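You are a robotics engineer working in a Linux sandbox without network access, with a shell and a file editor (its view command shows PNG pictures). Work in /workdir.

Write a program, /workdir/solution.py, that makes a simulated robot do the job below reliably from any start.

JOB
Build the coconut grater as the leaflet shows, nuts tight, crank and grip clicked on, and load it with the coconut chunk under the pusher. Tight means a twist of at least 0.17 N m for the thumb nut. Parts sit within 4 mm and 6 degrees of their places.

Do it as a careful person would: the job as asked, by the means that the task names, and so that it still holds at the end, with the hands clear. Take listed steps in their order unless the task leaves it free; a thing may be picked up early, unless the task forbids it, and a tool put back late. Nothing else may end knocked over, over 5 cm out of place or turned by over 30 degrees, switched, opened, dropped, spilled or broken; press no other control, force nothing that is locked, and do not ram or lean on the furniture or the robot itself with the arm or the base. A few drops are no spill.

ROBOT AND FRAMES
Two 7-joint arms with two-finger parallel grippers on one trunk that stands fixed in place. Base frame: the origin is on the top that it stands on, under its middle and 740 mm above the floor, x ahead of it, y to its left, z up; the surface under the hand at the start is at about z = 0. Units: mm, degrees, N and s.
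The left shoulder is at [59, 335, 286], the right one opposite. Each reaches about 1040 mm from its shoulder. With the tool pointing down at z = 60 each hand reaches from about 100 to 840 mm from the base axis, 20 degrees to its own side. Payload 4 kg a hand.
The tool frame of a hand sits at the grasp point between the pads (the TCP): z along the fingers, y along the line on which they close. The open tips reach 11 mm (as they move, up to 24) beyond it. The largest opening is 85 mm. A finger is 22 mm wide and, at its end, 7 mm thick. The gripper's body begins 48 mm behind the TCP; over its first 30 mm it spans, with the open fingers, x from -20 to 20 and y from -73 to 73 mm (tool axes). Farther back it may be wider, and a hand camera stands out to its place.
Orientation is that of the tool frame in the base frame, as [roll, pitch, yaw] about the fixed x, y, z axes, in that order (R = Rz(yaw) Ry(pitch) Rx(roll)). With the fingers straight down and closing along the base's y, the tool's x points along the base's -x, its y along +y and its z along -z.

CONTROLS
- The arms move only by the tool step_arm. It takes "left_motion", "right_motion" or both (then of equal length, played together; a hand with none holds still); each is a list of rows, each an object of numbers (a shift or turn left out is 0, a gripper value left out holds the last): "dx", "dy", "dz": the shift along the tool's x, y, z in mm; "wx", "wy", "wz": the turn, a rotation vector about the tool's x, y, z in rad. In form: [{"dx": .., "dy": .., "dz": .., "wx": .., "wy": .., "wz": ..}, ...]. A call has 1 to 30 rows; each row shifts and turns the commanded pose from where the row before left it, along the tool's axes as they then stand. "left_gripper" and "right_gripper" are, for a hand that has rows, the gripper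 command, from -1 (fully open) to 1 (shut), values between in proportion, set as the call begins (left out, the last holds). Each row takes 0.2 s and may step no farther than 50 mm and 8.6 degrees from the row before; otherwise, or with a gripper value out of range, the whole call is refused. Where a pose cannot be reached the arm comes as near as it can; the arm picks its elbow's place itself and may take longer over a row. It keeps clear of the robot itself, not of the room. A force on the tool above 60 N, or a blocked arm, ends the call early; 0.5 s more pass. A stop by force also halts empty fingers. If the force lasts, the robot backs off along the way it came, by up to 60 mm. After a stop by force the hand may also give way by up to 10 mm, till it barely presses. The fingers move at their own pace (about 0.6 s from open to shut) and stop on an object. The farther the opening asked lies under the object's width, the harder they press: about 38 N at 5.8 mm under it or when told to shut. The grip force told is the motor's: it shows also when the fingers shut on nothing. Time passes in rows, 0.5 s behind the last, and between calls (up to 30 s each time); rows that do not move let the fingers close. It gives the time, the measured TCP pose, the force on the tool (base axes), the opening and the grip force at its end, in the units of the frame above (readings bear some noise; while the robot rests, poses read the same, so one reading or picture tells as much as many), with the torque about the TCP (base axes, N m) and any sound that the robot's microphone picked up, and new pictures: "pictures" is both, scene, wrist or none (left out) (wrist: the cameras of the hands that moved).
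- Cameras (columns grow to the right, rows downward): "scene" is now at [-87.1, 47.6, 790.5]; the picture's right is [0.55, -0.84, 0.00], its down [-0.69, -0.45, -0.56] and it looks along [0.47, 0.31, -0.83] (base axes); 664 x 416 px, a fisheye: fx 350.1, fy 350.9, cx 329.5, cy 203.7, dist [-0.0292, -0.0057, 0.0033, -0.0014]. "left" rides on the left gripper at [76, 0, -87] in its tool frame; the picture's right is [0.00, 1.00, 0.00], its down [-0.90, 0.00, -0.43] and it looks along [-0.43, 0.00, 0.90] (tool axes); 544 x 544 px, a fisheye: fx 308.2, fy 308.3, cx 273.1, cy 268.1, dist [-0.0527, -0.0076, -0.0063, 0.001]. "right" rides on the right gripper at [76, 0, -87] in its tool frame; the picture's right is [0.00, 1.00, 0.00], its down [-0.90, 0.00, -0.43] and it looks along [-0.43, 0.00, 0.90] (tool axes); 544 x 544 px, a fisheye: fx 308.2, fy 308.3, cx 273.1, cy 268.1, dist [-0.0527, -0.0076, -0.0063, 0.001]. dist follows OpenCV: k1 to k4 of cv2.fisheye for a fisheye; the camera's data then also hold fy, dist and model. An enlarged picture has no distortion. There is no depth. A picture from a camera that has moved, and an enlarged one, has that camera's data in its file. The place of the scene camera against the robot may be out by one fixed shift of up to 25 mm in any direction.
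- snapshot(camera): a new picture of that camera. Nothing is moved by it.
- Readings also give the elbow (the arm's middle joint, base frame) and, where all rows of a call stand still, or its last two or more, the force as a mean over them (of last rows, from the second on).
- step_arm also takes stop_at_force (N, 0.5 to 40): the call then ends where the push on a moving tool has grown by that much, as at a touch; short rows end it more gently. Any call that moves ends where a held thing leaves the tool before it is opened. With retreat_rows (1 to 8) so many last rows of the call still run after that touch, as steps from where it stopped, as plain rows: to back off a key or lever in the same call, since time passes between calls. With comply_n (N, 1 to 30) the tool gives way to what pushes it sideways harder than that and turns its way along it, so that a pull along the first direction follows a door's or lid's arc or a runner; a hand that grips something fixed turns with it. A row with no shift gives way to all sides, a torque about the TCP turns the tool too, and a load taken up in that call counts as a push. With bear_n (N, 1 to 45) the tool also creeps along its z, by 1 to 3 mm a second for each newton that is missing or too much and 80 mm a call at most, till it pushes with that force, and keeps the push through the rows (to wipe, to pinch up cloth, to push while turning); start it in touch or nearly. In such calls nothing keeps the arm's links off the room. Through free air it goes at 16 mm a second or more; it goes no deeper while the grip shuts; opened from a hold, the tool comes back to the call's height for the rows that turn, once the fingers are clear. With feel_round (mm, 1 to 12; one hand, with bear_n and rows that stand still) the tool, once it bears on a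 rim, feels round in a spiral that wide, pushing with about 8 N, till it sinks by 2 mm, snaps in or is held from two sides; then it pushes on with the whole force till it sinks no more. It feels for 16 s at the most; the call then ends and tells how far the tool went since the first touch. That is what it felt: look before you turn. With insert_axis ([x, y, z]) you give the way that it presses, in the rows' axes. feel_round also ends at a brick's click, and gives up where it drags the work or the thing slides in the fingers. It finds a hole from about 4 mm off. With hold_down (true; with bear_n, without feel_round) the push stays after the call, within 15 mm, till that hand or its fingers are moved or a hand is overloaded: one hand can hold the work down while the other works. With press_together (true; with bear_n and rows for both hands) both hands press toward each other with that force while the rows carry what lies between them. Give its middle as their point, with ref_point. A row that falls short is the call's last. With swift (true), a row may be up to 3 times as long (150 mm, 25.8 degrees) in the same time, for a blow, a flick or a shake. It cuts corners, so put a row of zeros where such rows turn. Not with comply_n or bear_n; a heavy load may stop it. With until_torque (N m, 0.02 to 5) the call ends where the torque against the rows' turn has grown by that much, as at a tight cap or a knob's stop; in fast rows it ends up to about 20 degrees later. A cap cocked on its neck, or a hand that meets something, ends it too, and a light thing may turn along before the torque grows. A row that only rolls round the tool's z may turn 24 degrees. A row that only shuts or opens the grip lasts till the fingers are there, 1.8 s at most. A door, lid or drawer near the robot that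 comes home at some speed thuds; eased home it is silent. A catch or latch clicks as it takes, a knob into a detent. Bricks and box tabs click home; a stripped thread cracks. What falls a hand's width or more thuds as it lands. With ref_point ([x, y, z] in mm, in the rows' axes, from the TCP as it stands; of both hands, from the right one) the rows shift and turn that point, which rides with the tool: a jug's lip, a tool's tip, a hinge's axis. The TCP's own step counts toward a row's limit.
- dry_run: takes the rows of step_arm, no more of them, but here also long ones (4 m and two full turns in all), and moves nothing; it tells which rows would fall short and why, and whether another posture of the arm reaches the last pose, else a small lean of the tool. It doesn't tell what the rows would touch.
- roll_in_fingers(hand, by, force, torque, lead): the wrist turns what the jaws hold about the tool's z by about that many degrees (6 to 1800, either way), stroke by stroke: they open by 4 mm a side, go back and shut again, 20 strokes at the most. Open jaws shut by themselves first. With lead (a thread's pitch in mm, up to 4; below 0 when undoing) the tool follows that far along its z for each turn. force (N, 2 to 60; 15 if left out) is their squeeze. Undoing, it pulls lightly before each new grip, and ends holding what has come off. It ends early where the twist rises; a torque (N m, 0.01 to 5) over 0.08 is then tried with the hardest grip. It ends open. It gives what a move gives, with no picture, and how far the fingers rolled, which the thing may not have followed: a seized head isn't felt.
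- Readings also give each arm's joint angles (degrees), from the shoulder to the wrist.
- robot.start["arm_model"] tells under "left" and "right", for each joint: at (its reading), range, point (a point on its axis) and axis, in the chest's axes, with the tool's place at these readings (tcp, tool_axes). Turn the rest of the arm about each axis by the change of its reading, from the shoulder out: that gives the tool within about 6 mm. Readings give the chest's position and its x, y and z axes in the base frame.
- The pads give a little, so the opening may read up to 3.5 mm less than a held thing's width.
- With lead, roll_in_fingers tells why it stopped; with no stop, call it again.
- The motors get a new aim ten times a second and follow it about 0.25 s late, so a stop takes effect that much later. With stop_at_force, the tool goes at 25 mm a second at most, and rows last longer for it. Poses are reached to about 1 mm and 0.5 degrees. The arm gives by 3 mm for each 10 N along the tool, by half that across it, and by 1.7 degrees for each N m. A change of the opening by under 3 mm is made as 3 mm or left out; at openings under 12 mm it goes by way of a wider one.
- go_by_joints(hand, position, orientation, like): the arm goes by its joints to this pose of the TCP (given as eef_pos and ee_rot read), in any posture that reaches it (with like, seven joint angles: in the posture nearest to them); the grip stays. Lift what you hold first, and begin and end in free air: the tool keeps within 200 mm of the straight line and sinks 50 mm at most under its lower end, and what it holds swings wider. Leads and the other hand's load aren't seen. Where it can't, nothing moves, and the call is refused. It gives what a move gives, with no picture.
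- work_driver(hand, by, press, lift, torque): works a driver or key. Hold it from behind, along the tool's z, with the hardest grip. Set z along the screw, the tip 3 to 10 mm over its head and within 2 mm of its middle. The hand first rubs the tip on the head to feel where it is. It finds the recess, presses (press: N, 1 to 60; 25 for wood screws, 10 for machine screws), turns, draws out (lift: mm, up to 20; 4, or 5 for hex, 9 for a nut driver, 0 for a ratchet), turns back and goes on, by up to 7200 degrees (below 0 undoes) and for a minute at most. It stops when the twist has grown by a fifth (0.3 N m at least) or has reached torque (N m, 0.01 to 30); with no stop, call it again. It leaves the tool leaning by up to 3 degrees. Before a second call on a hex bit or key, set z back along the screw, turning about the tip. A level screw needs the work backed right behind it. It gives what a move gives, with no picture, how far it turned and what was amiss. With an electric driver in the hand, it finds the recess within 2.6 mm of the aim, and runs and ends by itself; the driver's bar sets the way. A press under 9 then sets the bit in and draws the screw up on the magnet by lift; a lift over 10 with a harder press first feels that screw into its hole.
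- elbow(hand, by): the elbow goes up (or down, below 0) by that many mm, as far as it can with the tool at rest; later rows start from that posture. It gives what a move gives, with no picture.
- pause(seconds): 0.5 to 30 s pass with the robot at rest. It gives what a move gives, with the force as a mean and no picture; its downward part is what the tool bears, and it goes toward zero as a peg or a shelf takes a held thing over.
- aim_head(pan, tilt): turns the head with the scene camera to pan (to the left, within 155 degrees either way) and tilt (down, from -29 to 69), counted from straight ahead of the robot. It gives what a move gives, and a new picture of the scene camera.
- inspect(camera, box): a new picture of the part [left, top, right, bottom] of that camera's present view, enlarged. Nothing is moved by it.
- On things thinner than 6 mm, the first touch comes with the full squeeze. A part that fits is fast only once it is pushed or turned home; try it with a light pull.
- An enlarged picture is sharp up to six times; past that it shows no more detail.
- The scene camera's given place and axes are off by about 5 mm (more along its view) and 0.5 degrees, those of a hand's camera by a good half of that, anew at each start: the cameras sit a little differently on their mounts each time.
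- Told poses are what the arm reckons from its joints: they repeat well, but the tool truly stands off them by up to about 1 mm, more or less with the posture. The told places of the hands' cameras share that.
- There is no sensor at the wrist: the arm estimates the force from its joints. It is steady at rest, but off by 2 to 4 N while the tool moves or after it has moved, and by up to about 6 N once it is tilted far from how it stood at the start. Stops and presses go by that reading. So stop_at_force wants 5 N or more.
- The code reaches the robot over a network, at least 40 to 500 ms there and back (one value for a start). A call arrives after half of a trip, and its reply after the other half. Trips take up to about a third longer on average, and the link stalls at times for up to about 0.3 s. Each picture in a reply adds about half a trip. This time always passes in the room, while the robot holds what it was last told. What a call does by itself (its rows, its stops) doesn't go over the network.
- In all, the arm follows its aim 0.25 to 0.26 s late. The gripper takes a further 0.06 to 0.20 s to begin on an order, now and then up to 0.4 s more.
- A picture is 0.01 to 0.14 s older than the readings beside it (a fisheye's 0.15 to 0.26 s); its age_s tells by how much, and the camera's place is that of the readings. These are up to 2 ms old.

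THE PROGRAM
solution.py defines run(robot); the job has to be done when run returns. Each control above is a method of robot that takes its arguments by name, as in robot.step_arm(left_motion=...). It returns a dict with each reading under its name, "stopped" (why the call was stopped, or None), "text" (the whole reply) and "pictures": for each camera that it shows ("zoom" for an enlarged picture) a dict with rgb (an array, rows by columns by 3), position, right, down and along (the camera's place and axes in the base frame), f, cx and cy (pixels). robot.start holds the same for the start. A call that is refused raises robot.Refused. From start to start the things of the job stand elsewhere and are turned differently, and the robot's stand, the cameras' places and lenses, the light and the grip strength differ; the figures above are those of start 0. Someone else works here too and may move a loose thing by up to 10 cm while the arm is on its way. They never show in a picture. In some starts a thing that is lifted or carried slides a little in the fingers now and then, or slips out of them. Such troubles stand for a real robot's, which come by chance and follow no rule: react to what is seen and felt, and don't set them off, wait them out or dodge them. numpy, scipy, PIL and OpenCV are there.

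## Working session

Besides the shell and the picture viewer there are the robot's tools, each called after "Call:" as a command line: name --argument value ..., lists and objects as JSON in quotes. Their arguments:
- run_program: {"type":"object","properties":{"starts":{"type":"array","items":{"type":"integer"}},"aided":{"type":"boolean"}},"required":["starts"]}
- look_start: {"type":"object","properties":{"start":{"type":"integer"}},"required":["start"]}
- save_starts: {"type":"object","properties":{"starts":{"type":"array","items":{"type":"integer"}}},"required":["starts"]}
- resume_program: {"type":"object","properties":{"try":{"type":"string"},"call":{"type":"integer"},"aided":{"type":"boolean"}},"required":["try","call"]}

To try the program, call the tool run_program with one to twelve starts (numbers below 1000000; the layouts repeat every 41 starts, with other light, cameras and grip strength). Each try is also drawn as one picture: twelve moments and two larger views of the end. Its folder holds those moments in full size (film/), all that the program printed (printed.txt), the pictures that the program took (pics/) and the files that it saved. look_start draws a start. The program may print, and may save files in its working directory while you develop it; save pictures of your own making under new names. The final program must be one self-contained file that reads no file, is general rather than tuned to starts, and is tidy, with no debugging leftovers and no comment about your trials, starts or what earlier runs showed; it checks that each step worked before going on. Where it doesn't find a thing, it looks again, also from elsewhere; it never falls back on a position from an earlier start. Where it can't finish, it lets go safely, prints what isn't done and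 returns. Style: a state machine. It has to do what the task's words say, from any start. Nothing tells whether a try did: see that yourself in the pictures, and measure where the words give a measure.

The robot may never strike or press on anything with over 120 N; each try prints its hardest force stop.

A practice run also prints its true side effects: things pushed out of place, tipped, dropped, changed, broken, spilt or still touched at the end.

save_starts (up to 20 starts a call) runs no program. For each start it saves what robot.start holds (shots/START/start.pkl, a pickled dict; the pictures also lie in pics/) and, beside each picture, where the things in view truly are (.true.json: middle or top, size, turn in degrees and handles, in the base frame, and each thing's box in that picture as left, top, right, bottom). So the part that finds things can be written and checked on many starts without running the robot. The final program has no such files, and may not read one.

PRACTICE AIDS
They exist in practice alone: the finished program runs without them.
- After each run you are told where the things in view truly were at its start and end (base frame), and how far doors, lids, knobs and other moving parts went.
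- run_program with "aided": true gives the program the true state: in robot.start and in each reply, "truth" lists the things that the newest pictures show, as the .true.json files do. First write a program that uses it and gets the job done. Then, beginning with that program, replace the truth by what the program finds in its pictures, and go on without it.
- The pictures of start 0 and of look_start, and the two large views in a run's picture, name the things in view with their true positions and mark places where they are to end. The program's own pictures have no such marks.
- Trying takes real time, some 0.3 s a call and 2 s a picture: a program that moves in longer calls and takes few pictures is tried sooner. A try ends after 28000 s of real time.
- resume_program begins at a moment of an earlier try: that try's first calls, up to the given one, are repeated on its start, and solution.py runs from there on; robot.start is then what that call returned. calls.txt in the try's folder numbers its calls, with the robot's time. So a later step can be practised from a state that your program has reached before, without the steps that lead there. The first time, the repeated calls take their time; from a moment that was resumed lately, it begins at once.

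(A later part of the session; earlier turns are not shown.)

```bash
cd /workdir && cat src/c_parts.py src/j_body.py
```

```text
# ----------------------------------------------------------------------------
# The gripper and the parts of the kit, each in a frame of its own.
# ----------------------------------------------------------------------------

OPEN = 85.0


def tip_reach(width):
    """How far beyond the TCP the finger tips are at this opening."""
    return 24.2 - 57.15 * (1 - math.sqrt(1 - ((width / 2 - 5.6) / 57.15) ** 2))


def pads(width):
    tip = tip_reach(width)
    side = [(11, tip - 37.5)] + [(6 + 5 * math.cos(a), tip - 5 + 5 * math.sin(a)) for a in np.linspace(0, np.pi / 2, 5)]
    side += [(-x, z) for x, z in side[::-1]]
    pieces = []
    for sign in (1, -1):
        inner, outer = sign * (width / 2 + 0.2), sign * (width / 2 + 6.85)
        pieces.append(loft([[(0, inner, tip - 15)] * len(side), [(x, inner, z) for x, z in side],
                            [(x, outer, z) for x, z in side], [(0, outer, tip - 15)] * len(side)]))
    return pieces


def linkage(width):
    """Triangles round all of the gripper but its pads: what it hides from its own camera."""
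    tip, face = tip_reach(width), width / 2
    pieces = [block((-20, -42, -100), (20, 42, -48))]
    for sign in (1, -1):
        sections = [(8, face + 7, face + 14, tip - 6), (9, face + 7, face + 14, tip - 37),
                    (15, face - 1, face + 31, tip - 39), (20, 5, 72, -78)]
        rings = [[(x, sign * a, z), (-x, sign * a, z), (-x, sign * b, z), (x, sign * b, z)] for x, a, b, z in sections]
        pieces.append(loft([[np.mean(rings[0], 0)] * 4, *rings, [np.mean(rings[-1], 0)] * 4]))
    return np.concatenate([p.vertices[p.faces] for p in pieces])


def hand_spheres(width):
    """Spheres (x, y, z, radius) in the tool frame that cover the hand, with a little room to spare."""
    tip, face = tip_reach(width), width / 2
    balls = []
    for s in (1, -1):
        balls += [(x, s * (face + 3.5), tip - back, 3.6) for x in (-7.2, 0, 7.2) for back in (3.8, 12, 22, 33)]
        balls += [(0, s * (face + 7), tip - back, 7.5) for back in (13, 22, 32)]
        knuckle, elbow = np.array([face + 21, tip - 46]), np.array([58 + face * 0.1, -72 - face * 0.35])
        for x in (-6, 6):
            balls.append((x, s * (face + 7), tip - 44, 9))
            balls += [(x, s * y, z, 10.5) for y, z in np.linspace(knuckle, elbow, 4)]
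        balls += [(0, s * 22, -68, 22), (0, s * 24, -90, 25), (64, s * 24, -158, 28)]
    balls += [(0, 0, -68, 22), (0, 0, -120, 42), (0, 0, -155, 46), (-38, 0, -105, 26),
              (88, 0, -104, 25), (55, 0, -116, 16), (64, 0, -158, 28)]
    return np.array(balls)


@dataclass
class Grasp:
    """The tool's pose in a part's frame. A grasp that is not for fitting only serves to set the part down."""
    tool: np.ndarray
    width: float
    opening: float
    cost: float
    fitting: bool = True


def grasps(point, fingers, closing, width, depth, tilts=(0,), spare=14.0, cost=0.0, best_tilt=0.0, side_cost=0.0):
    """Grasps that put a point of the part between the pads, depth mm from their tips.

    The tool is tilted about the closing line, and its camera is on either side, on one of them at an extra cost.
    """
    found = []
    for tilt in tilts:
        z = turn(closing, tilt)[:3, :3] @ fingers
        tip = np.add(point, z * (depth - 6 * abs(math.sin(math.radians(tilt)))))
        for side in (1, -1):
            tool = tool_pose(tip - z * tip_reach(width), z, side * np.cross(closing, z))
            price = cost + (abs(tilt - best_tilt) / 25) ** 1.5 + (side_cost if side > 0 else 0)
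            found.append(Grasp(tool, width, min(width + spare, OPEN), price))
    return found


def all_round(point, closing, width, depth=7.0, step=22.5, cost=0.0):
    """Grasps for setting a part down, from every side round a closing line."""
    first = unit(np.cross(closing, X if abs(closing[0]) < 0.5 else Y))
    return [replace(grasp, fitting=False) for angle in np.arange(0, 360, step)
            for grasp in grasps(point, turn(closing, angle)[:3, :3] @ first, closing, width, depth, cost=cost + 1)]


def shaft_grasps():
    """The drum's shaft, held aslant with a corner of the pads next to the collar."""
    found = []
    for tilt, cost in ((45, 0), (35, 0.6), (55, 0.3), (65, 1.0), (25, 2.0), (75, 2.5), (90, 3.0)):
        z = turn(Y, tilt)[:3, :3] @ -Z
        x = np.cross(Y, z)
        corner = np.array([0, 0, 75.3]) - 6 * x * np.sign(-x[2])
        for side in (1, -1):
            found.append(Grasp(tool_pose(corner + z * (5 - tip_reach(12)), z, side * x), 12, 32, cost))
    return found


def about_z(count):
    return [turn(Z, 360 * k / count) for k in range(count)]


def half_circle(radius, z, side):
    t = np.linspace(0, np.pi, 17)
    return np.stack([radius * np.cos(t), z + side * radius * np.sin(t)], 1)


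def housing(z, side):
    """The half pipe of the cradle or the hood, with its notched end wall."""
    notch = ([(7, z + side * 6.5 * k / 4) for k in range(4)] + [(7 - 14 * k / 8, z + side * 6.5) for k in range(9)]
             + [(-7, z + side * 6.5 * k / 4) for k in (3, 2, 1, 0)])
    outer = half_circle(32, z, side)
    return [arch(half_circle(25.7, z, side), outer, -28, 22), arch(notch, outer, 22, 28)]


def tube(inner, outer, bottom, top, sides):
    return lathe([(inner, bottom), (outer, bottom), (outer, top), (inner, top), (inner, bottom)], sides)


def box(low, high):
    return np.add(high, low) / 2, np.subtract(high, low) / 2, 0.0


def rod(radius, bottom, top, x=0.0, y=0.0):
    return np.array([x, y, (bottom + top) / 2]), np.array([radius, radius, (top - bottom) / 2]), radius


def resting(shape, down):
    """The pose, centred on the origin, in which a shape lies on the table with about that side down."""
    planes = ConvexHull(shape.corners).equations
    plane = planes[(planes[:, :3] @ unit(down)).argmax()]
    T = shift(0, 0, -plane[3]) @ swing(plane[:3], -Z)
    return moved(T, -apply(T, shape.middle) * (1, 1, 0))


@dataclass(eq=False)
class Kind:
    """A kind of part: its looks, its solids, how it may be held and how it lies on the table.

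    paints: (colour, from which z on). downs: the sides that it can lie on, the usual ones first.
    par: the share of its edges that a good picture shows. twin: a turn that looks the same
    from above, and the directions from which it does not.
    """
    label: str
    paints: list
    par: float
    shape: Shape
    solids: list
    symmetries: list
    grasps: list
    downs: list
    usual: int = 1
    turned: bool = False
    twin: tuple = None
    delicate: bool = False

    def __post_init__(self):
        self.rests = [resting(self.shape, down) for down in self.downs]


def make_kinds():
    both = (1, -1)
    leans = (0, 15, -15, 30, -30, 45, -45)
    ends = [(s, 0, 0.9) for s in both]
    return {
        'base': Kind(
            'base', [('green', 0)], 0.7,
            Shape([block((-95, -60, 1.8), (95, 60, 15.8), 3), tube(14.5, 21.5, 15.8, 46, 4).placed(shift(40)),
                   tube(29, 31.8, 15.8, 20.1, 32).placed(shift(-33)),
                   *(mark((40, s * 21.5, 31.7), s * Y, 3.5) for s in both)]),
            [box((-95, -60, 0), (95, 60, 16)), box((18.5, -21.5, 16), (61.5, 21.5, 46)), rod(32, 16, 20, -33)],
            about_z(1), grasps((40, 0, 46), -Z, X, 43, 26, (0, 15, -15)), [-Z]),
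        'bowl': Kind(
            'catch bowl', [('white', 0)], 0.6,
            Shape([lathe([(0, 0), (26.4, 0), (26.4, 5), (37.3, 15.5), (40.8, 28), (43.2, 42.5), (40.1, 42.5),
                          (37.8, 28), (34.3, 16.5), (22.6, 3.1), (0, 3.1)], 40)]),
            [rod(27, 0, 8), rod(39, 8, 22), rod(43.3, 22, 42.5)], about_z(12),
            grasps((39.6, 0, 34.5), turn(Y, 10)[:3, :3] @ -Z, turn(Y, 10)[:3, :3] @ X, 4, 8, leans[:5], spare=18),
            [-Z, Z], turned=True),
        'post': Kind(
            'post', [('steel', 0)], 0.85,
            Shape([lathe([(0, 0), (12.5, 0), (13.95, 2), (13.95, 85), (9, 85), (9, 99), (7, 101), (0, 101)], 4),
                   *(mark((0, s * 13.95, 16), s * Y, 4) for s in both)]),
            [box((-14, -14, 0), (14, 14, 85)), box((-9, -9, 85), (9, 9, 101))], about_z(2),
            [g for closing in (X, Y) for g in grasps((0, 0, 74), -Z, closing, 28, 10, leans + (60, -60))
             + all_round((0, 0, 50), closing, 28, step=45)],
            [-Z, X, Y], twin=(turn(Z, 90), [(a, b, 1.3) for a in both for b in both])),
        'pin': Kind(
            'lock pin', [('steel', -51), ('brass', 0)], 0.75,
            Shape([block((-9, -9, 0), (9, 9, 20), 1.5), lathe([(0, 0), (3, 0), (3, -46), (1.2, -51), (0, -51)], 20)]),
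            [box((-9, -9, 0), (9, 9, 20)), rod(3, -51, 0)], about_z(4),
            grasps((0, 0, 13.5), -Y, X, 18, 7, (0, 15, 30, 45), best_tilt=20, side_cost=8)
            + all_round((0, 0, 10), X, 18, 5.5),
            [-Y, Z]),
        'cradle': Kind(
            'drum cradle', [('green', 0)], 0.75,
            Shape([*housing(49.5, -1), block((-16.6, -16.6, 0), (16.6, 16.6, 21)),
                   *(block((-12.1, min(29 * s, 66.1 * s), 42.3), (12.1, max(29 * s, 66.1 * s), 49.3), 0.8) for s in both),
                   *(lathe([(0, 49.3), (3, 49.3), (3, 68.8), (2, 69.8), (0, 69.8)], 16).placed(shift(0, s * 56)) for s in both)]),
            [box((-28, -32, 18), (28, 32, 49.5)), box((-17, -17, 0), (17, 17, 18)), box((-12, -66, 42), (12, 66, 49.5)),
             *(rod(3, 49, 70, 0, s * 56) for s in both)], about_z(1),
            grasps((0, 0, 49.5), -Z, X, 56, 34.5, spare=16) + grasps((0, 0, 49.5), -Z, X, 56, 36, (15, -15, 28, -28), spare=16)
            + all_round((0, 0, 26), X, 56, 9, 45) + all_round((0, 0, 9), Y, 33, 6, 45)
            + [g for s in both for g in all_round((0, 42 * s, 46), X, 24, 5, 45, 1)]
            + [replace(g, fitting=False) for s in both for angle in (45, 90, 135)
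               for g in grasps((0, 56 * s, 60), -Z, level(angle), 6, 7, (0, 30, -30, 45, -45), cost=4)],
            [-Z, X, -X, (0, 0.65, -0.76), (0, -0.65, -0.76), (0.6, 0, 0.8), (-0.6, 0, 0.8)],
            twin=(turn(Z, 180), [(s, 0, 1.5) for s in both])),
        'drum': Kind(
            'grater drum', [('steel', 0)], 0.85,
            Shape([lathe([(0, 0), (25.1, 0), (25.1, 53.1), (6, 53.1), (6, 65.3), (10.6, 65.3), (10.6, 68.8), (6, 68.8),
                          (6, 90.2), (4.3, 92.5), (0, 92.5)])]),
            [rod(25, 0, 53), rod(10.6, 65, 69), rod(6, 53, 92.5)], about_z(24),
            shaft_grasps() + all_round((0, 0, 36), X, 50, step=45), [-Z, X], turned=True),
        'hood': Kind(
            'feed hood', [('green', 0)], 0.72,
            Shape([*housing(0, 1), tube(17.2, 20.7, 24, 77.8, 4),
                   *(block((-12.1, min(29 * s, 66.1 * s), 0.2), (12.1, max(29 * s, 66.1 * s), 7.8), 0.8) for s in both),
                   *(mark((0, s * 56, 7.8), Z, 3.7) for s in both)]),
            [box((-28, -32, 0), (28, 32, 18)), box((-28, -26, 18), (28, 26, 32)), box((-21, -21, 32), (21, 21, 78)),
             box((-12, -66, 0), (12, 66, 8))], about_z(1),
            [g for closing in (X, Y) for g in grasps((0, 0, 62), -Z, closing, 41.5, 12, leans)
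             + all_round((0, 0, 52), closing, 41.5, step=45)] + all_round((0, 0, 22), X, 56, 9, 45),
            [-Z, X, -X, Z, (0, 0.84, 0.54), (0, -0.84, 0.54)], twin=(turn(Z, 180), ends)),
        'nut': Kind(
            'thumb nut', [('brass', 0)], 0.88,
            Shape([lathe([(3.3, 0), (8, 0), (8, 12.6), (12.2, 12.6), (12.2, 23.8), (4.3, 23.8), (3.3, 22.7), (3.3, 0)])]),
            [rod(8, 0, 12.6), rod(12.4, 12.6, 24)], about_z(12),
            grasps((0, 0, 18), -Z, X, 24, 8)[:1] + all_round((0, 0, 18), X, 24, 5)[::2],
            [-Z, Z, X, (0.95, 0, -0.32)], turned=True),
        'crank': Kind(
            'crank', [('steel', 0)], 0.68,
            Shape([lathe([(0, 12), (6.2, 12), (6.2, 1.3), (7.8, 0), (12.1, 0), (12.1, 16.2), (10.9, 17.4), (0, 17.4)]),
                   block((9, -8, 0.2), (78, 8, 8.2), 1.2),
                   lathe([(0, 8.2), (4, 8.2), (4, 29.8), (2.6, 31.4), (0, 31.4)], 20).placed(shift(70))]),
            [rod(12, 0, 17.5), box((9, -8, 0), (78, 8, 8.3)), rod(4, 8, 31.5, 70)], about_z(1),
            [g for up in both for g in grasps((0, 0, 21), -up * Y, up * X, 24, 10, (0, 15, 30), best_tilt=15, side_cost=1.5)]
            + all_round((30, 0, 4), Z, 8, 5) + all_round((30, 0, 4), Y, 16, 2.5, 45),
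            [(0.06, -1, 0), (0.06, 1, 0), -Z, (-0.2, 0, 1)], usual=2),
        'grip': Kind(
            'crank grip', [('wood', 0)], 0.8,
            Shape([lathe([(0, 20), (4.3, 20), (4.3, 1.5), (5.9, 0), (10.1, 0), (10.6, 0.5), (10.6, 26), (12.1, 36.4),
                          (9.2, 44.4), (8, 45.2), (0, 45.2)]), seam(10.65, 26)]),
            [rod(11, 0, 28), rod(12, 28, 45)], about_z(24),
            grasps((0, 0, 14.5), -Y, X, 21, 8.5, (15, 30, 45), best_tilt=30, side_cost=1.5) + all_round((0, 0, 16), X, 21, 6),
            [(0, -1, -0.04), -Z, Z], turned=True),
        'chunk': Kind(
            'coconut chunk', [('white', 0), ('brown', 20.7)], 0.88,
            Shape([block((-11.9, -11.9, 0), (11.9, 11.9, 20.8), 2), block((-11.9, -11.9, 20.8), (11.9, 11.9, 23.6), 1.2)]),
            [box((-12, -12, 0), (12, 12, 24))], about_z(4),
            grasps((0, 0, 23.6), -Z, X, 24, 6.5, leans)[::2] + all_round((0, 0, 12), X, 24, 5)[::2],
            [-Z, X, Z], delicate=True),
        'pusher': Kind(
            'pusher', [('wood', 0)], 0.82,
            Shape([block((-16, -16, 0), (16, 16, 39.8)),
                   lathe([(0, 39.8), (8, 39.8), (8, 51), (14, 54), (14, 64), (8, 69), (0, 69)])]),
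            [box((-16, -16, 0), (16, 16, 40)), rod(14, 40, 69)], about_z(4),
            grasps((0, 0, 40), -Z, X, 32, 7.5, leans)[::2] + all_round((0, 0, 24), X, 32)[::2],
            [-Z, X, Z]),
    }


# ----------------------------------------------------------------------------
# The two arms moving about, and looking for the parts.
# ----------------------------------------------------------------------------

class Body:
    def __init__(self, robot, scene):
        self.link, self.scene = Link(robot), scene
        self.arms = [Arm(self.link, side) for side in ('left', 'right')]

    def other(self, arm):
        return self.arms[arm is self.arms[0]]

    def travel(self, arm, joints):
        """Takes the arm to a posture, if there is a way; after a refusal it keeps farther from the other arm."""
        other = self.other(arm)
        for margin in (0, 35, 70):
            if np.abs(arm.joints - joints).max() < 0.01:
                return True
            solids = self.scene.around() + self.scene.built() + arm_solids(other, other.joints, margin=margin)
            way = route(arm, arm.joints, joints, solids)
            if way is None and self.edge_away(arm, solids):
                way = route(arm, arm.joints, joints, solids)
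            if way is None:
                return False
            if all(arm.go(posture) for posture in way):
                return True
            if other.resting and np.array_equal(arm.balked, joints) and joints is not arm.rest:
                arm.shunned.append(arm.tool_at(joints))
                return False
        return False

    def edge_away(self, arm, solids):
        """Moves a hemmed-in hand a short straight way to where it has more room; tells whether it did."""
        ways = [Z, -arm.tool[:3, 2]] + [unit(level(a) + rise * Z) for a in range(0, 360, 45) for rise in (0, 1)]
        ends = np.array([moved(arm.tool, 70 * way) for way in ways])
        here = room_toward(arm, arm.tool[None], solids)[0]
        room = np.where(room_toward(arm, ends, solids) > min(here, 5) - 1, room_toward(arm, ends, solids, 0.8), -np.inf)
        if not room.max() > here + 5:
            return False
        arm.feel(ends[room.argmax()], 15)
        return True

    def park(self, arm):
        return arm.resting or self.travel(arm, arm.rest)

    def park_both(self):
        return all([self.park(arm) for arm in self.arms + self.arms[:1]][1:])

    def reach(self, arm, joints):
        """Parks the other arm and takes this one to a posture, by way of its own rest if need be."""
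        if arm.shuns(arm.tool_at(joints)) or not (self.park(self.other(arm)) or self.park_both()):
            return False
        if self.travel(arm, joints):
            return True
        return not (arm.resting or arm.shuns(arm.tool_at(joints))) and self.park(arm) and self.travel(arm, joints)

    def see(self, target, distance, slants):
        """Brings a hand's camera to where it sees a point from about one of the slants; gives that arm."""
        solids, choices = self.scene.around() + self.scene.built(), []
        for arm in self.arms:
            other = self.other(arm)
            tools, prices = vantages(arm, target, distance, slants)
            prices = prices + crowding(room_for(np.stack([tools, tools], 1), arm.spheres(), solids) - 5, 20)
            found = postures(arm, tools[:, None], prices, solids + arm_solids(other, other.rest), 200)
            totals = found.price + effort(arm.joints[None], found.first)[0] + (0 if other.resting else 1)
            choices += [(totals[k], arm, found.first[k]) for k in np.argsort(totals)[:3]]
        return next((arm for _, arm, joints in sorted(choices, key=lambda c: c[0]) if self.reach(arm, joints)), None)


class Scout:
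    """Finds the parts on the table."""

    FAIR, SURE = 0.66, 0.92

    def __init__(self, body, scene):
        self.body, self.scene = body, scene
        self.sightings = []

    def overview(self, arm):
        other = self.body.other(arm)
        return Overview(arm.look_wide(), (STAND + arm_solids(other, other.joints)).hulls())

    def look_over(self, target, distance, slant, all_rests=False):
        """Looks for the missing parts round a point, enlarging each thing that is not yet known."""
        scene = self.scene
        arm = self.body.see(target, distance, [slant])
        if arm is None:
            return None
        overview, tried = self.overview(arm), []
        kinds = dict.fromkeys(scene.appearance(part) for part in scene.parts if part.lost)
        wanted = [(kind, rest) for kind in kinds for rest in kind.rests[:None if all_rests else kind.usual]]
        for _ in range(20):
            known = [part.corners() for part in scene.parts if part.known] + \
                    [apply(s.pose, s.kind.shape.corners) for s in self.sightings if s.merit > self.SURE]
            blob = next((b for b in overview.blobs(scene.area, known) if np.linalg.norm(b.mean(0) - target) < 0.57 * distance
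                         and all(np.linalg.norm(b.mean(0) - middle) > 6 for middle in tried)), None)
            if blob is None:
                break
            tried.append(blob.mean(0))
            self.examine(arm, blob, wanted)
        return overview

    def look_over_plate(self, slant):
        """Looks whether a missing part has fallen on the base's plate."""
        scene = self.scene
        arm = self.body.see(scene.base.middle, 340, [slant])
        if arm is None:
            return
        view = arm.look(scene.base.corners())
        known = [apply(part.pose, piece.vertices) for part in scene.parts[1:] if part.known
                 for piece in part.kind.shape.pieces if len(piece.vertices)]
        wanted = [(part.kind, rest) for part in scene.parts if part.lost for rest in part.kind.rests]
        for blob in plate_blobs(view, scene.base.pose, known):
            self.examine(arm, blob, wanted)

    def examine(self, arm, blob, wanted):
        view = arm.look(np.concatenate([blob + 14 * level(angle) for angle in range(0, 360, 90)]))
        sighting = recognise(view, blob, wanted)
        if sighting and sighting.merit > self.FAIR:
            self.sightings.append(sighting)

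    def assign(self):
        """Takes the best sightings for the missing parts; tells whether there was any."""
        scene, found = self.scene, False
        for sighting in sorted(self.sightings, key=lambda s: -s.merit):
            part = next((p for p in scene.parts if p.lost and p.kind.label == sighting.kind.label), None)
            if part is None:
                continue
            taken = [p for p in scene.parts if p.known] + [decoy for decoy in scene.decoys if decoy.kind is part.kind]
            if not any(sighting.clashes(other) for other in taken):
                self.sightings.remove(sighting)
                part.doubtful = bool(sighting.merit < self.SURE or sighting.rivals or part.kind.twin or part is scene.base)
                scene.move(part, sighting.pose)
                part.rivals, part.lost, part.checked, found = sighting.rivals, False, False, True
        if found:
            scene.sort_clutter()
        return found

    def study(self, part):
        """Looks closely, and aslant, whether a part is what it was taken for and which way round it lies."""
        kind, poses = self.scene.appearance(part), [part.pose, *part.rivals]
        slants = [apply(turn(level(a), 38 if part.rivals else 25), Z) for a in range(0, 360, 90)]
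        if kind.twin:
            slants = unit(kind.twin[1]) @ part.pose[:3, :3].T
        merit = votes = 0.0

        def refined(T):
            found, score = locate([view], kind.shape, T, on_table(kind, T, 3.5, 5))
            return Sighting(kind, found if score > 0.6 * kind.par else T, merit_of(view, kind, found, score))

        for _ in range(3 if kind.twin else 2):
            arm = self.body.see(part.middle, 250 + 0.8 * kind.shape.radius, slants)
            if arm is None:
                return True
            view = arm.look(np.concatenate([apply(T, kind.shape.corners) for T in poses]))
            view = self.scene.screened(view, *self.scene.group(part))
            pair = [max(map(refined, poses), key=lambda sighting: sighting.merit)]
            if kind.twin:
                pair.append(refined(pair[0].pose @ kind.twin[0]))
            votes += preference(view, kind.shape, pair[0].pose, pair[1].pose) if kind.twin else 100
            merit, poses = max(merit, *(sighting.merit for sighting in pair)), [pair[0].pose]
            if merit > 0.85 and abs(votes) > 20:
                break
            slants = [s for s in slants if angle_between(s, view.eye - part.middle) > 30] or slants
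        self.scene.move(part, pair[0 if votes > 0 else 1].pose)
        return merit > 0.75
```

```bash
cd /workdir && cat src/d_view.py src/h2_survey.py
```

```text
# ----------------------------------------------------------------------------
# Pictures, and the fitting of shapes to the edges in them.
# ----------------------------------------------------------------------------

class View:
    """A picture with its camera; mount is the correction of the camera's told pose."""

    def __init__(self, picture, mount=None):
        axes = np.column_stack([picture['right'], picture['down'], picture['along']])
        self.told = pose(picture['position'], Rotation.from_matrix(axes).as_matrix())
        self.pose = self.told if mount is None else self.told @ mount
        self.focal = np.array([picture['f'], picture.get('fy', picture['f'])], float)
        self.centre = np.array([picture['cx'], picture['cy']], float)
        self.dist = picture.get('dist') if picture.get('model') == 'fisheye' else None
        self.rgb = np.ascontiguousarray(picture['rgb'][..., :3])
        self.size = np.array(self.rgb.shape[1::-1])
        self.screens = np.zeros((0, 3, 3))
        self.cache = {}

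    @property
    def eye(self):
        return self.pose[:3, 3]

    def project(self, points):
        p = (np.asarray(points, float) - self.eye) @ self.pose[:3, :3]
        if self.dist is None:
            return p[..., :2] / np.maximum(p[..., 2:], 1e-3) * self.focal + self.centre
        r = np.maximum(np.linalg.norm(p[..., :2], axis=-1, keepdims=True), 1e-9)
        t = np.arctan2(r, p[..., 2:])
        bent = t * (1 + sum(k * t ** (2 * i + 2) for i, k in enumerate(self.dist)))
        return p[..., :2] / r * bent * self.focal + self.centre

    def on_plane(self, pixels, height):
        """Where pixels of an enlarged picture meet a level plane."""
        flat = (np.asarray(pixels, float) - self.centre) / self.focal
        rays = np.concatenate([flat, np.ones_like(flat[..., :1])], -1) @ self.pose[:3, :3].T
        return self.eye + rays * (height - self.eye[2]) / np.minimum(rays[..., 2:], -1e-3)

    def shows(self, pixels, margin=2):
        return ((pixels >= margin) & (pixels <= self.size - 1 - margin)).all(-1)

    def scale(self, point):
        """Pixels to the mm at that point."""
        return self.focal[0] / max((point - self.eye) @ self.pose[:3, 2], 20.0)

    def smooth(self, sigma):
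        """The blurred picture, as brightness and two colour differences."""
        if sigma not in self.cache:
            tone = np.log(cv2.GaussianBlur(self.rgb.astype(np.float32), (0, 0), sigma) + 25)
            mix = np.array([[0.3, 0.45, 0.25], [1.2, -1.2, 0], [0.4, 0.4, -0.8]], np.float32)
            self.cache[sigma] = tone @ (100 * mix.T)
        return self.cache[sigma]

    def sample(self, pixels, sigma):
        grid = pixels.reshape(len(pixels), -1, 2).astype(np.float32)
        values = cv2.remap(self.smooth(sigma), grid, None, cv2.INTER_LINEAR, borderMode=cv2.BORDER_REPLICATE)
        return values.reshape(*pixels.shape[:-1], 3)


@dataclass
class Match:
    """Edge points of a shape and the picture edges found beside them."""
    points: np.ndarray
    normals: np.ndarray
    targets: np.ndarray
    weights: np.ndarray
    silhouette: np.ndarray
    scale: float

    def errors(self, view, T):
        """Distances in mm from the projected points to their edges."""
        return ((view.project(apply(T, self.points)) - self.targets) * self.normals).sum(1) / self.scale


def match_edges(view, shape, T, reach, count=420):
    """Looks for picture edges within reach (mm) of the shape's edges at pose T."""
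    points, directions, silhouette = shape.outline(apply(inverse(T), view.eye), count)
    world = apply(T, points)
    pixels = view.project(world)
    tangents = view.project(apply(T, points + 0.5 * directions)) - pixels
    scale = view.scale(apply(T, shape.middle))
    keep = view.shows(pixels, 4) & (np.linalg.norm(tangents, axis=1) > 0.1 * scale)
    keep[keep] = unhidden(world[keep], view.eye, view.screens)
    points, pixels, tangents, silhouette = points[keep], pixels[keep], unit(tangents[keep]), silhouette[keep]
    normals = tangents[:, ::-1] * (1, -1)
    if not len(points):
        return Match(points, normals, pixels, np.zeros(0), silhouette, scale)
    span = max(reach * scale, 2.0)
    stride = 0.5 if span < 8 else 1.0
    sigma = 0.9 if span < 12 else 1.6
    offsets = np.arange(-math.ceil(span / stride) - 2, math.ceil(span / stride) + 3) * stride
    grid = (pixels[:, None, None] + offsets[:, None, None] * normals[:, None, None]
            + np.array([-2.0, 0.0, 2.0])[:, None] * sigma * tangents[:, None, None])
    profile = view.sample(grid, sigma).mean(2)
    slope = np.linalg.norm(profile[:, 2:] - profile[:, :-2], axis=2) * sigma / stride
    before, here, after = slope[:, :-2], slope[:, 1:-1], slope[:, 2:]
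    offsets = offsets[2:-2]
    contrast = np.clip((here - 1.5) / 4.0, 0, 1) * (here >= before) * (here > after)
    merit = contrast * here ** 0.3 * np.exp(-1.5 * (offsets / span) ** 2)
    rows, best = np.arange(len(points)), merit.argmax(1)
    a, b, c = before[rows, best], here[rows, best], after[rows, best]
    found = offsets[best] + stride * np.clip(0.5 * (a - c) / np.minimum(a - 2 * b + c, -1e-6), -0.5, 0.5)
    return Match(points, normals, pixels + found[:, None] * normals, contrast[rows, best], silhouette, scale)


def edge_maps(view, blur):
    """For each of eight directions, how near each pixel is to an edge that faces that way."""
    if ('maps', blur) not in view.cache:
        tone = view.smooth(0.9 if blur < 2.5 else 1.3)
        gx, gy = (cv2.Sobel(tone, cv2.CV_32F, *order, scale=0.25) for order in ((1, 0), (0, 1)))
        xx, yy, xy = (gx * gx).sum(2), (gy * gy).sum(2), (gx * gy).sum(2)
        facing = 0.5 * np.arctan2(2 * xy, xx - yy)
        slope = np.sqrt(xx + yy) * (0.9 if blur < 2.5 else 1.3)
        u, v = np.meshgrid(*(np.arange(n, dtype=np.float32) for n in view.size))
        ridge = np.ones(slope.shape, bool)
        for s in (1, -1):
            ridge &= slope >= cv2.remap(slope, u + s * np.cos(facing), v + s * np.sin(facing), cv2.INTER_LINEAR)
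        strength = np.clip((slope - 2.0) / 5.0, 0, 1) * ridge
        maps = []
        for k in range(8):
            wide = cv2.dilate(strength * np.clip((np.cos(2 * (facing - k * np.pi / 8)) - 0.5) / 0.35, 0, 1).astype(np.float32),
                              cv2.getStructuringElement(cv2.MORPH_ELLIPSE, (2 * round(blur) + 1,) * 2))
            maps.append(cv2.GaussianBlur(wide, (0, 0), 0.6 * blur))
        view.cache['maps', blur] = np.array(maps)
    return view.cache['maps', blur]


def scan(view, shape, poses, tolerance, count=160):
    """Scores poses of a shape that lie close together by the picture edges under its edges."""
    middle = poses[len(poses) // 2]
    points, directions, _ = shape.outline(apply(inverse(middle), view.eye), count)
    world = apply(middle, points)
    keep = view.shows(view.project(world)) & unhidden(world, view.eye, view.screens)
    if keep.sum() < 12:
        return np.zeros(len(poses))
    maps = edge_maps(view, max(1, round(tolerance * view.scale(apply(middle, shape.middle)))))
    rotations, origins = poses[:, :3, :3].transpose(0, 2, 1), poses[:, None, :3, 3]
    pixels = view.project(points[keep] @ rotations + origins)
    tangents = view.project((points + directions)[keep] @ rotations + origins) - pixels
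    bins = np.round(np.arctan2(tangents[..., 0], -tangents[..., 1]) * 8 / np.pi).astype(int) % 8
    u, v = np.clip(np.round(pixels), 0, view.size - 1).astype(int).transpose(2, 0, 1)
    return maps[bins, v, u].mean(1)


def fit(sights, spread, reaches, start=None):
    """Finds the values that lay shapes on their edges, and the share of edge points that agree.

    A sight is (view, shape, place); place(values) gives the shape's pose. The values are
    expected within spread of zero.
    """
    spread = np.asarray(spread, float)
    values = np.zeros(len(spread)) if start is None else np.array(start, float)
    free = np.flatnonzero(spread)
    prior = 1 / spread[free] ** 2

    def errors(at):
        return np.concatenate([m.errors(view, place(at)) for m, (view, _, place) in zip(matches, sights)])

    for reach in reaches:
        matches = [match_edges(view, shape, place(values), reach) for view, shape, place in sights]
        trust = np.concatenate([m.weights * np.where(m.silhouette, 1.0, 0.6) for m in matches])
        if len(trust) < 12:
            return values, 0.0
        blur = np.concatenate([np.full(len(m.weights), max(0.35 * reach, 0.6 / m.scale)) for m in matches])
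        miss = errors(values)
        nudges = 0.01 * spread[free, None] * np.eye(len(spread))[free]
        slopes = np.stack([(errors(values + d) - miss) / d.sum() for d in nudges], 1)
        for _ in range(3):
            weights = 0.15 * trust / (blur * (1 + (miss / blur) ** 2)) ** 2
            change = -np.linalg.solve(slopes.T @ (slopes * weights[:, None]) + np.diag(prior),
                                      slopes.T @ (weights * miss) + prior * values[free])
            values[free] += change
            miss = miss + slopes @ change
    near = np.concatenate([np.full(len(m.weights), max(0.5, 1.0 / m.scale)) for m in matches])
    return values, float(np.concatenate([m.weights for m in matches]) @ (np.abs(miss) < near) / max(len(miss), 40))


def locate(views, shape, guess, spread, frame=None, seeds=3):
    """Refines a pose; spread is how far it may be off along and about the axes of frame (mm, degrees)."""
    frame = shift(*apply(guess, shape.middle)) if frame is None else frame
    spread = np.concatenate([spread[:3], np.radians(spread[3:])])
    local = inverse(frame) @ guess

    def place(values):
        return frame @ from_twist(values) @ local

    lever = np.linalg.norm(apply(local, shape.corners), axis=1).max()
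    extents = 2 * spread * (1, 1, 1, lever, lever, lever)
    pitch = 0.9
    while np.prod(2 * (extents // pitch) + 1) > 4000:
        pitch *= 1.15
    axes = [np.arange(-(e // pitch), e // pitch + 1) * pitch for e in extents]
    grid = np.stack(np.meshgrid(*axes, indexing='ij'), -1).reshape(-1, 6)
    twists = grid / (1, 1, 1, lever, lever, lever)
    moves = np.tile(np.eye(4), (len(grid), 1, 1))
    moves[:, :3, 3], moves[:, :3, :3] = twists[:, :3], Rotation.from_rotvec(twists[:, 3:]).as_matrix()
    merit = sum(scan(view, shape, frame @ moves @ local, 0.6 * pitch) for view in views) / len(views)
    merit -= 0.01 * ((twists / np.maximum(spread, 1e-9)) ** 2).sum(1)
    results = []
    for _ in range(seeds):
        k = merit.argmax()
        if results and merit[k] < 0.75 * top:
            break
        top = merit[k] if not results else top
        reaches = [r for r in (3.0, 2.0) if r < 1.5 * pitch] + [1.4, 1.0, 0.7]
        values, score = fit([(view, shape, place) for view in views], spread, reaches, twists[k])
        results.append((score - 0.005 * ((values / np.maximum(spread, 1e-9)) ** 2).sum(), score, place(values)))
        merit[np.linalg.norm(grid - grid[k], axis=1) < 2.1 * pitch] = -1
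    _, score, found = max(results, key=lambda r: r[0])
    return found, score


# ----------------------------------------------------------------------------
# Reading the table from wide pictures: its edges, and what stands on it.
# ----------------------------------------------------------------------------

CELL = 3.0
PLATE = 16.0
GRID = np.stack(np.meshgrid(np.arange(-45, 780, CELL), np.arange(-720, 780, CELL), [0.0], indexing='ij'), -1)[:, :, 0]


def disc(radius):
    return cv2.getStructuringElement(cv2.MORPH_ELLIPSE, (2 * round(radius) + 1,) * 2)


def shadow(view, bodies):
    """The pixels that convex bodies, each given by its corners, cover."""
    mask = np.zeros(view.rgb.shape[:2], np.uint8)
    for corners in bodies:
        cv2.fillConvexPoly(mask, cv2.convexHull(np.clip(view.project(corners), -2000, 2000).round().astype(np.int32)), 1)
    return mask


class Overview:
    """A wide picture, sorted into wood, sharp edges, other colours, and what cannot be seen."""

    def __init__(self, view, robot):
        self.view = view
        robot = [body for body in robot if ((body - view.eye) @ view.pose[:3, 2] > 20).all()]
        blind = cv2.dilate(shadow(view, view.screens), disc(9)) | cv2.dilate(shadow(view, robot), disc(3))
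        columns, rows = np.meshgrid(*(np.arange(n) for n in view.size))
        self.seen = (blind == 0) & (np.hypot(columns - view.centre[0], rows - view.centre[1]) < 0.85 * view.focal[0])
        tone = view.smooth(0.9)
        light, red, yellow = tone.transpose(2, 0, 1)
        brownish = self.seen & (red > 12) & (yellow > 22)
        wood = np.median(tone[brownish if brownish.any() else self.seen], 0)
        self.wooden = self.seen & (yellow > 0.68 * wood[2]) & (np.abs(red - wood[1]) < 25) & (light > wood[0] - 75)
        self.foreign = self.seen & ((yellow < 0.32 * wood[2]) | (red < wood[1] - 35))
        gx, gy = (cv2.Sobel(tone, cv2.CV_32F, *order, scale=0.25) for order in ((1, 0), (0, 1)))
        slope = np.sqrt((gx ** 2 + gy ** 2).sum(2)) * self.seen
        self.edginess = slope / max(np.median(slope[self.wooden]), 2.2)

    def at(self, image, points):
        """The image's values where these points appear, and zero beyond its border."""
        pixels = self.view.project(points).round().astype(int)
        u, v = np.moveaxis(np.clip(pixels, 0, self.view.size - 1), -1, 0)
        return image[v, u] * self.view.shows(pixels)

    def things(self, area, known=()):
        """Numbers the patches of the grid at which the picture shows something other than the known bodies."""
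        unknown = cv2.dilate(shadow(self.view, known), disc(4)) == 0
        edginess = self.at(self.edginess * unknown, GRID) * area
        mask = (edginess > 2.9) | (self.at(self.foreign & unknown, GRID) & area)
        mask = binary_fill_holes(cv2.morphologyEx(mask.astype(np.uint8), cv2.MORPH_CLOSE, disc(2)))
        count, labels = cv2.connectedComponents(cv2.morphologyEx(mask.astype(np.uint8), cv2.MORPH_OPEN, disc(1)))
        return labels * (np.bincount(labels[edginess > 4], minlength=count) >= 7)[labels]

    def blobs(self, area, known):
        """The table points of each unknown thing, the largest first."""
        labels = self.things(area, known)
        return sorted((GRID[labels == k] for k in np.unique(labels) if k), key=len, reverse=True)


def table_edges(overviews):
    """The ys from the table's right edge to its left, and for each the x at which the leaflets stand."""
    xs, ys = GRID[:, 0, 0], GRID[0, :, 1]
    seen, wooden = (np.array([o.at(getattr(o, layer), GRID) for o in overviews]) for layer in ('seen', 'wooden'))
    top = cv2.morphologyEx(wooden.any(0).astype(np.uint8), cv2.MORPH_OPEN, disc(2))
    _, labels, stats, _ = cv2.connectedComponentsWithStats(top)
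    top = labels == 1 + stats[1:, cv2.CC_STAT_AREA].argmax()
    agreed = top & (wooden == seen).all(0)
    columns = np.flatnonzero(agreed[xs < 540].sum(0) > 20)
    columns = np.arange(columns[0], columns[-1] + 1)
    fronts = median_filter((top * xs[:, None]).max(0)[columns], 71, mode='reflect')
    return ys[columns], np.minimum(fronts, np.median(fronts) + 30)


def heights(overviews, area):
    """For every third grid point, how high something may stand there and yet hide no bare wood in any picture."""
    levels = np.arange(4, 200, 12)
    points = GRID[::3, ::3, None] + levels[:, None] * Z
    bare, covered = np.zeros((2, *points.shape[:3]), int)
    for overview in overviews:
        eye = overview.view.eye
        things = cv2.dilate((overview.things(area) > 0).astype(np.uint8), disc(1)) > 0
        beyond = eye + (points - eye) * eye[2] / (eye[2] - points[..., 2:])
        i, j = np.moveaxis(np.clip(np.round((beyond - GRID[0, 0])[..., :2] / CELL), 0, np.subtract(area.shape, 1)), -1, 0).astype(int)
        bare += (overview.at(overview.wooden, GRID) & ~things)[i, j]
        covered += things[i, j]
    solid = 4 * bare <= covered
    return np.cumprod(solid, 2).sum(2) * 12.0 * (covered[..., 0] >= 2)


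def boxes_round(height):
    """A few boxes that hold all that a map of heights shows."""
    cells = GRID[::3, ::3]
    found = []
    for floor, ceiling in ((0, 40), (40, 90), (90, np.inf)):
        count, labels = cv2.connectedComponents(binary_opening(height > floor, np.ones((2, 2))).astype(np.uint8), connectivity=4)
        for k in range(1, count):
            points = cells[labels == k]
            top = min(np.percentile(height[labels == k], 90) + 4, ceiling)
            found.append(box(points.min(0) + (-8, -8, floor), points.max(0) + (8, 8, top)))
    return found


# ----------------------------------------------------------------------------
# Telling which part an enlarged picture shows, and how it lies.
# ----------------------------------------------------------------------------

@dataclass(eq=False)
class Sighting:
    """A part as seen; a merit of one is as good a match as can be expected.

    share: how much of the blob it accounts for. rivals: poses on other sides that match nearly as well.
    """
    kind: Kind
    pose: np.ndarray
    merit: float = 0.0
    share: float = 0.0
    rivals: list = field(default_factory=list)

    @property
    def middle(self):
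        return apply(self.pose, self.kind.shape.middle)

    def clashes(self, other):
        """Tells whether the two would stand in one another."""
        balls = cover(self.kind.solids, self.pose)
        return Solids().add(other.pose, other.kind.solids).clearance(balls[None, :, :3], 0.4 * balls[:, 3])[0] < 0


def looks(view, colour, points):
    """Tells which of the points may have that colour."""
    light, red, yellow = view.sample(view.project(points), 0.9).T
    light = light - np.median(view.smooth(0.9)[::8, ::8, 0])
    pale = (red > -8) & (red < 24) & (yellow < 28) & (light > -45)
    return {'green': red < -8, 'white': pale, 'steel': pale,
            'brass': ((yellow > 45) & (light > -70)) | (pale & (light > 25)),
            'wood': (red > 12) & (red < 48) & (yellow > 26) & (yellow < 60) & (light > -60),
            'brown': (red > 25) & (yellow < 50)}[colour]


def merit_of(view, kind, T, score):
    """Joins the match of a part's edges with that of its colours."""
    points = kind.shape.skin(apply(inverse(T), view.eye))
    points = points[view.shows(view.project(apply(T, points))) & unhidden(apply(T, points), view.eye, view.screens)]
    if len(points) < 40:
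        return 0.0
    right = np.zeros(len(points), bool)
    for colour, start in kind.paints:
        right = np.where(points[:, 2] >= start, looks(view, colour, apply(T, points)), right)
    return score / kind.par * min(right.mean() / (0.25 if colour == 'steel' else 0.45), 1)


def on_table(kind, T, slack, turn_slack):
    """The spread for locate of a part that lies on the table."""
    return slack, slack, 0.5, 0, 0, 0 if kind.turned and abs(T[2, 2]) > 0.99 else turn_slack


def plate_blobs(view, base, known):
    """The points of the base's plate at which a picture shows something that is neither green nor one of the known bodies."""
    points = apply(base, np.stack(np.meshgrid(np.arange(-90, 91, CELL), np.arange(-54, 55, CELL), [PLATE]), -1)[:, :, 0])
    hidden = cv2.dilate(shadow(view, known) | shadow(view, view.screens), disc(3 * view.scale(base[:3, 3])))
    u, v = np.moveaxis(np.clip(view.project(points).round().astype(int), 0, view.size - 1), -1, 0)
    odd = view.shows(view.project(points)) & (hidden[v, u] == 0) & ~looks(view, 'green', points.reshape(-1, 3)).reshape(u.shape)
    count, labels = cv2.connectedComponents(binary_opening(odd, np.ones((2, 2))).astype(np.uint8))
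    return [points[labels == k] for k in range(1, count) if (labels == k).sum() >= 12]


def placements(view, kind, rest, blob):
    """The best few poses of a kind of part, resting that way, to account for a blob."""
    shape, floor = kind.shape, blob[0, 2]
    pitch = 2 * CELL if shape.radius > 60 else CELL
    around = np.concatenate([blob, *(blob + 9 * level(a) for a in range(0, 360, 60))])
    cells = np.unique(np.round(around / pitch), axis=0) * pitch
    spots = view.eye + (cells - view.eye) * (1 - apply(rest, shape.middle)[2] / (view.eye[2] - floor))
    spots[:, 2] = floor
    spots = np.roll(spots[np.linalg.norm(spots - spots.mean(0), axis=1).argsort()], len(spots) // 2, 0)
    lever = np.linalg.norm(apply(rest, shape.corners)[:, :2], axis=1).max()
    period = 360 / len(kind.symmetries) if abs(rest[2, 2]) > 0.99 else 360
    count = 1 if kind.turned and period < 360 else math.ceil(math.radians(period) * lever / (1.3 * pitch))
    best, chosen = [], []
    for yaw in np.arange(count) * period / count:
        poses = np.tile(turn(Z, yaw) @ rest, (len(spots), 1, 1))
        poses[:, :3, 3] += spots
        merit = scan(view, shape, poses, 0.6 * pitch, 110)
        best.append((merit.max(), poses[merit.argmax()]))
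    best.sort(key=lambda entry: -entry[0])
    for merit, T in best:
        if len(chosen) < 3 and merit > 0.85 * best[0][0] and all(gap(T, other)[1] > 25 for other in chosen):
            chosen.append(T)
    return chosen, 0.7 * pitch, math.degrees(0.7 * pitch / lever)


def recognise(view, blob, wanted):
    """The sighting that best accounts for a blob, from pairs of a kind and a way to rest."""
    blob = blob[view.shows(view.project(blob))]
    sightings = []
    for kind, rest in wanted if len(blob) else ():
        corners = apply(rest, kind.shape.corners)[:, :2]
        coloured = sum(looks(view, colour, blob).sum() for colour, _ in kind.paints) * CELL ** 2
        if coloured < 0.1 * ConvexHull(corners).volume or np.ptp(blob, axis=0).max() < 0.4 * np.ptp(corners, axis=0).max():
            continue
        poses, slack, turn_slack = placements(view, kind, rest, blob)
        tried = []
        for T in poses:
            T, score = locate([view], kind.shape, T, on_table(kind, T, slack, turn_slack), seeds=2)
            covered = cv2.dilate(shadow(view, [apply(T, kind.shape.corners)]), disc(6 * view.scale(T[:3, 3])))
            share = covered[tuple(view.project(blob).astype(int).T[::-1])].mean()
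            tried.append(Sighting(kind, T, merit_of(view, kind, T, score) * min(0.6 + 1.3 * share, 1), share))
        sightings += sorted(tried, key=lambda s: s.merit)[-1:]
    best = max(sightings, key=lambda s: s.merit + 0.1 * s.share + 0.001 * s.kind.shape.radius, default=None)
    if best:
        best.rivals = [s.pose for s in sightings if s is not best and s.kind is best.kind and s.merit > best.merit - 0.2]
    return best


def preference(view, shape, A, B):
    """By how many mm of edge the picture speaks for pose A and against pose B."""
    matches = [match_edges(view, shape, T, 0.8, 900) for T in (A, B)]
    pixels = [view.project(apply(T, m.points)) for T, m in zip((A, B), matches)]
    apart = np.linalg.norm(pixels[0][:, None] - pixels[1], axis=2) / matches[0].scale
    votes = [((m.weights - 0.45) * (apart.min(1 - k) > 1.6)).sum() for k, m in enumerate(matches)]
    return votes[0] - votes[1]
```

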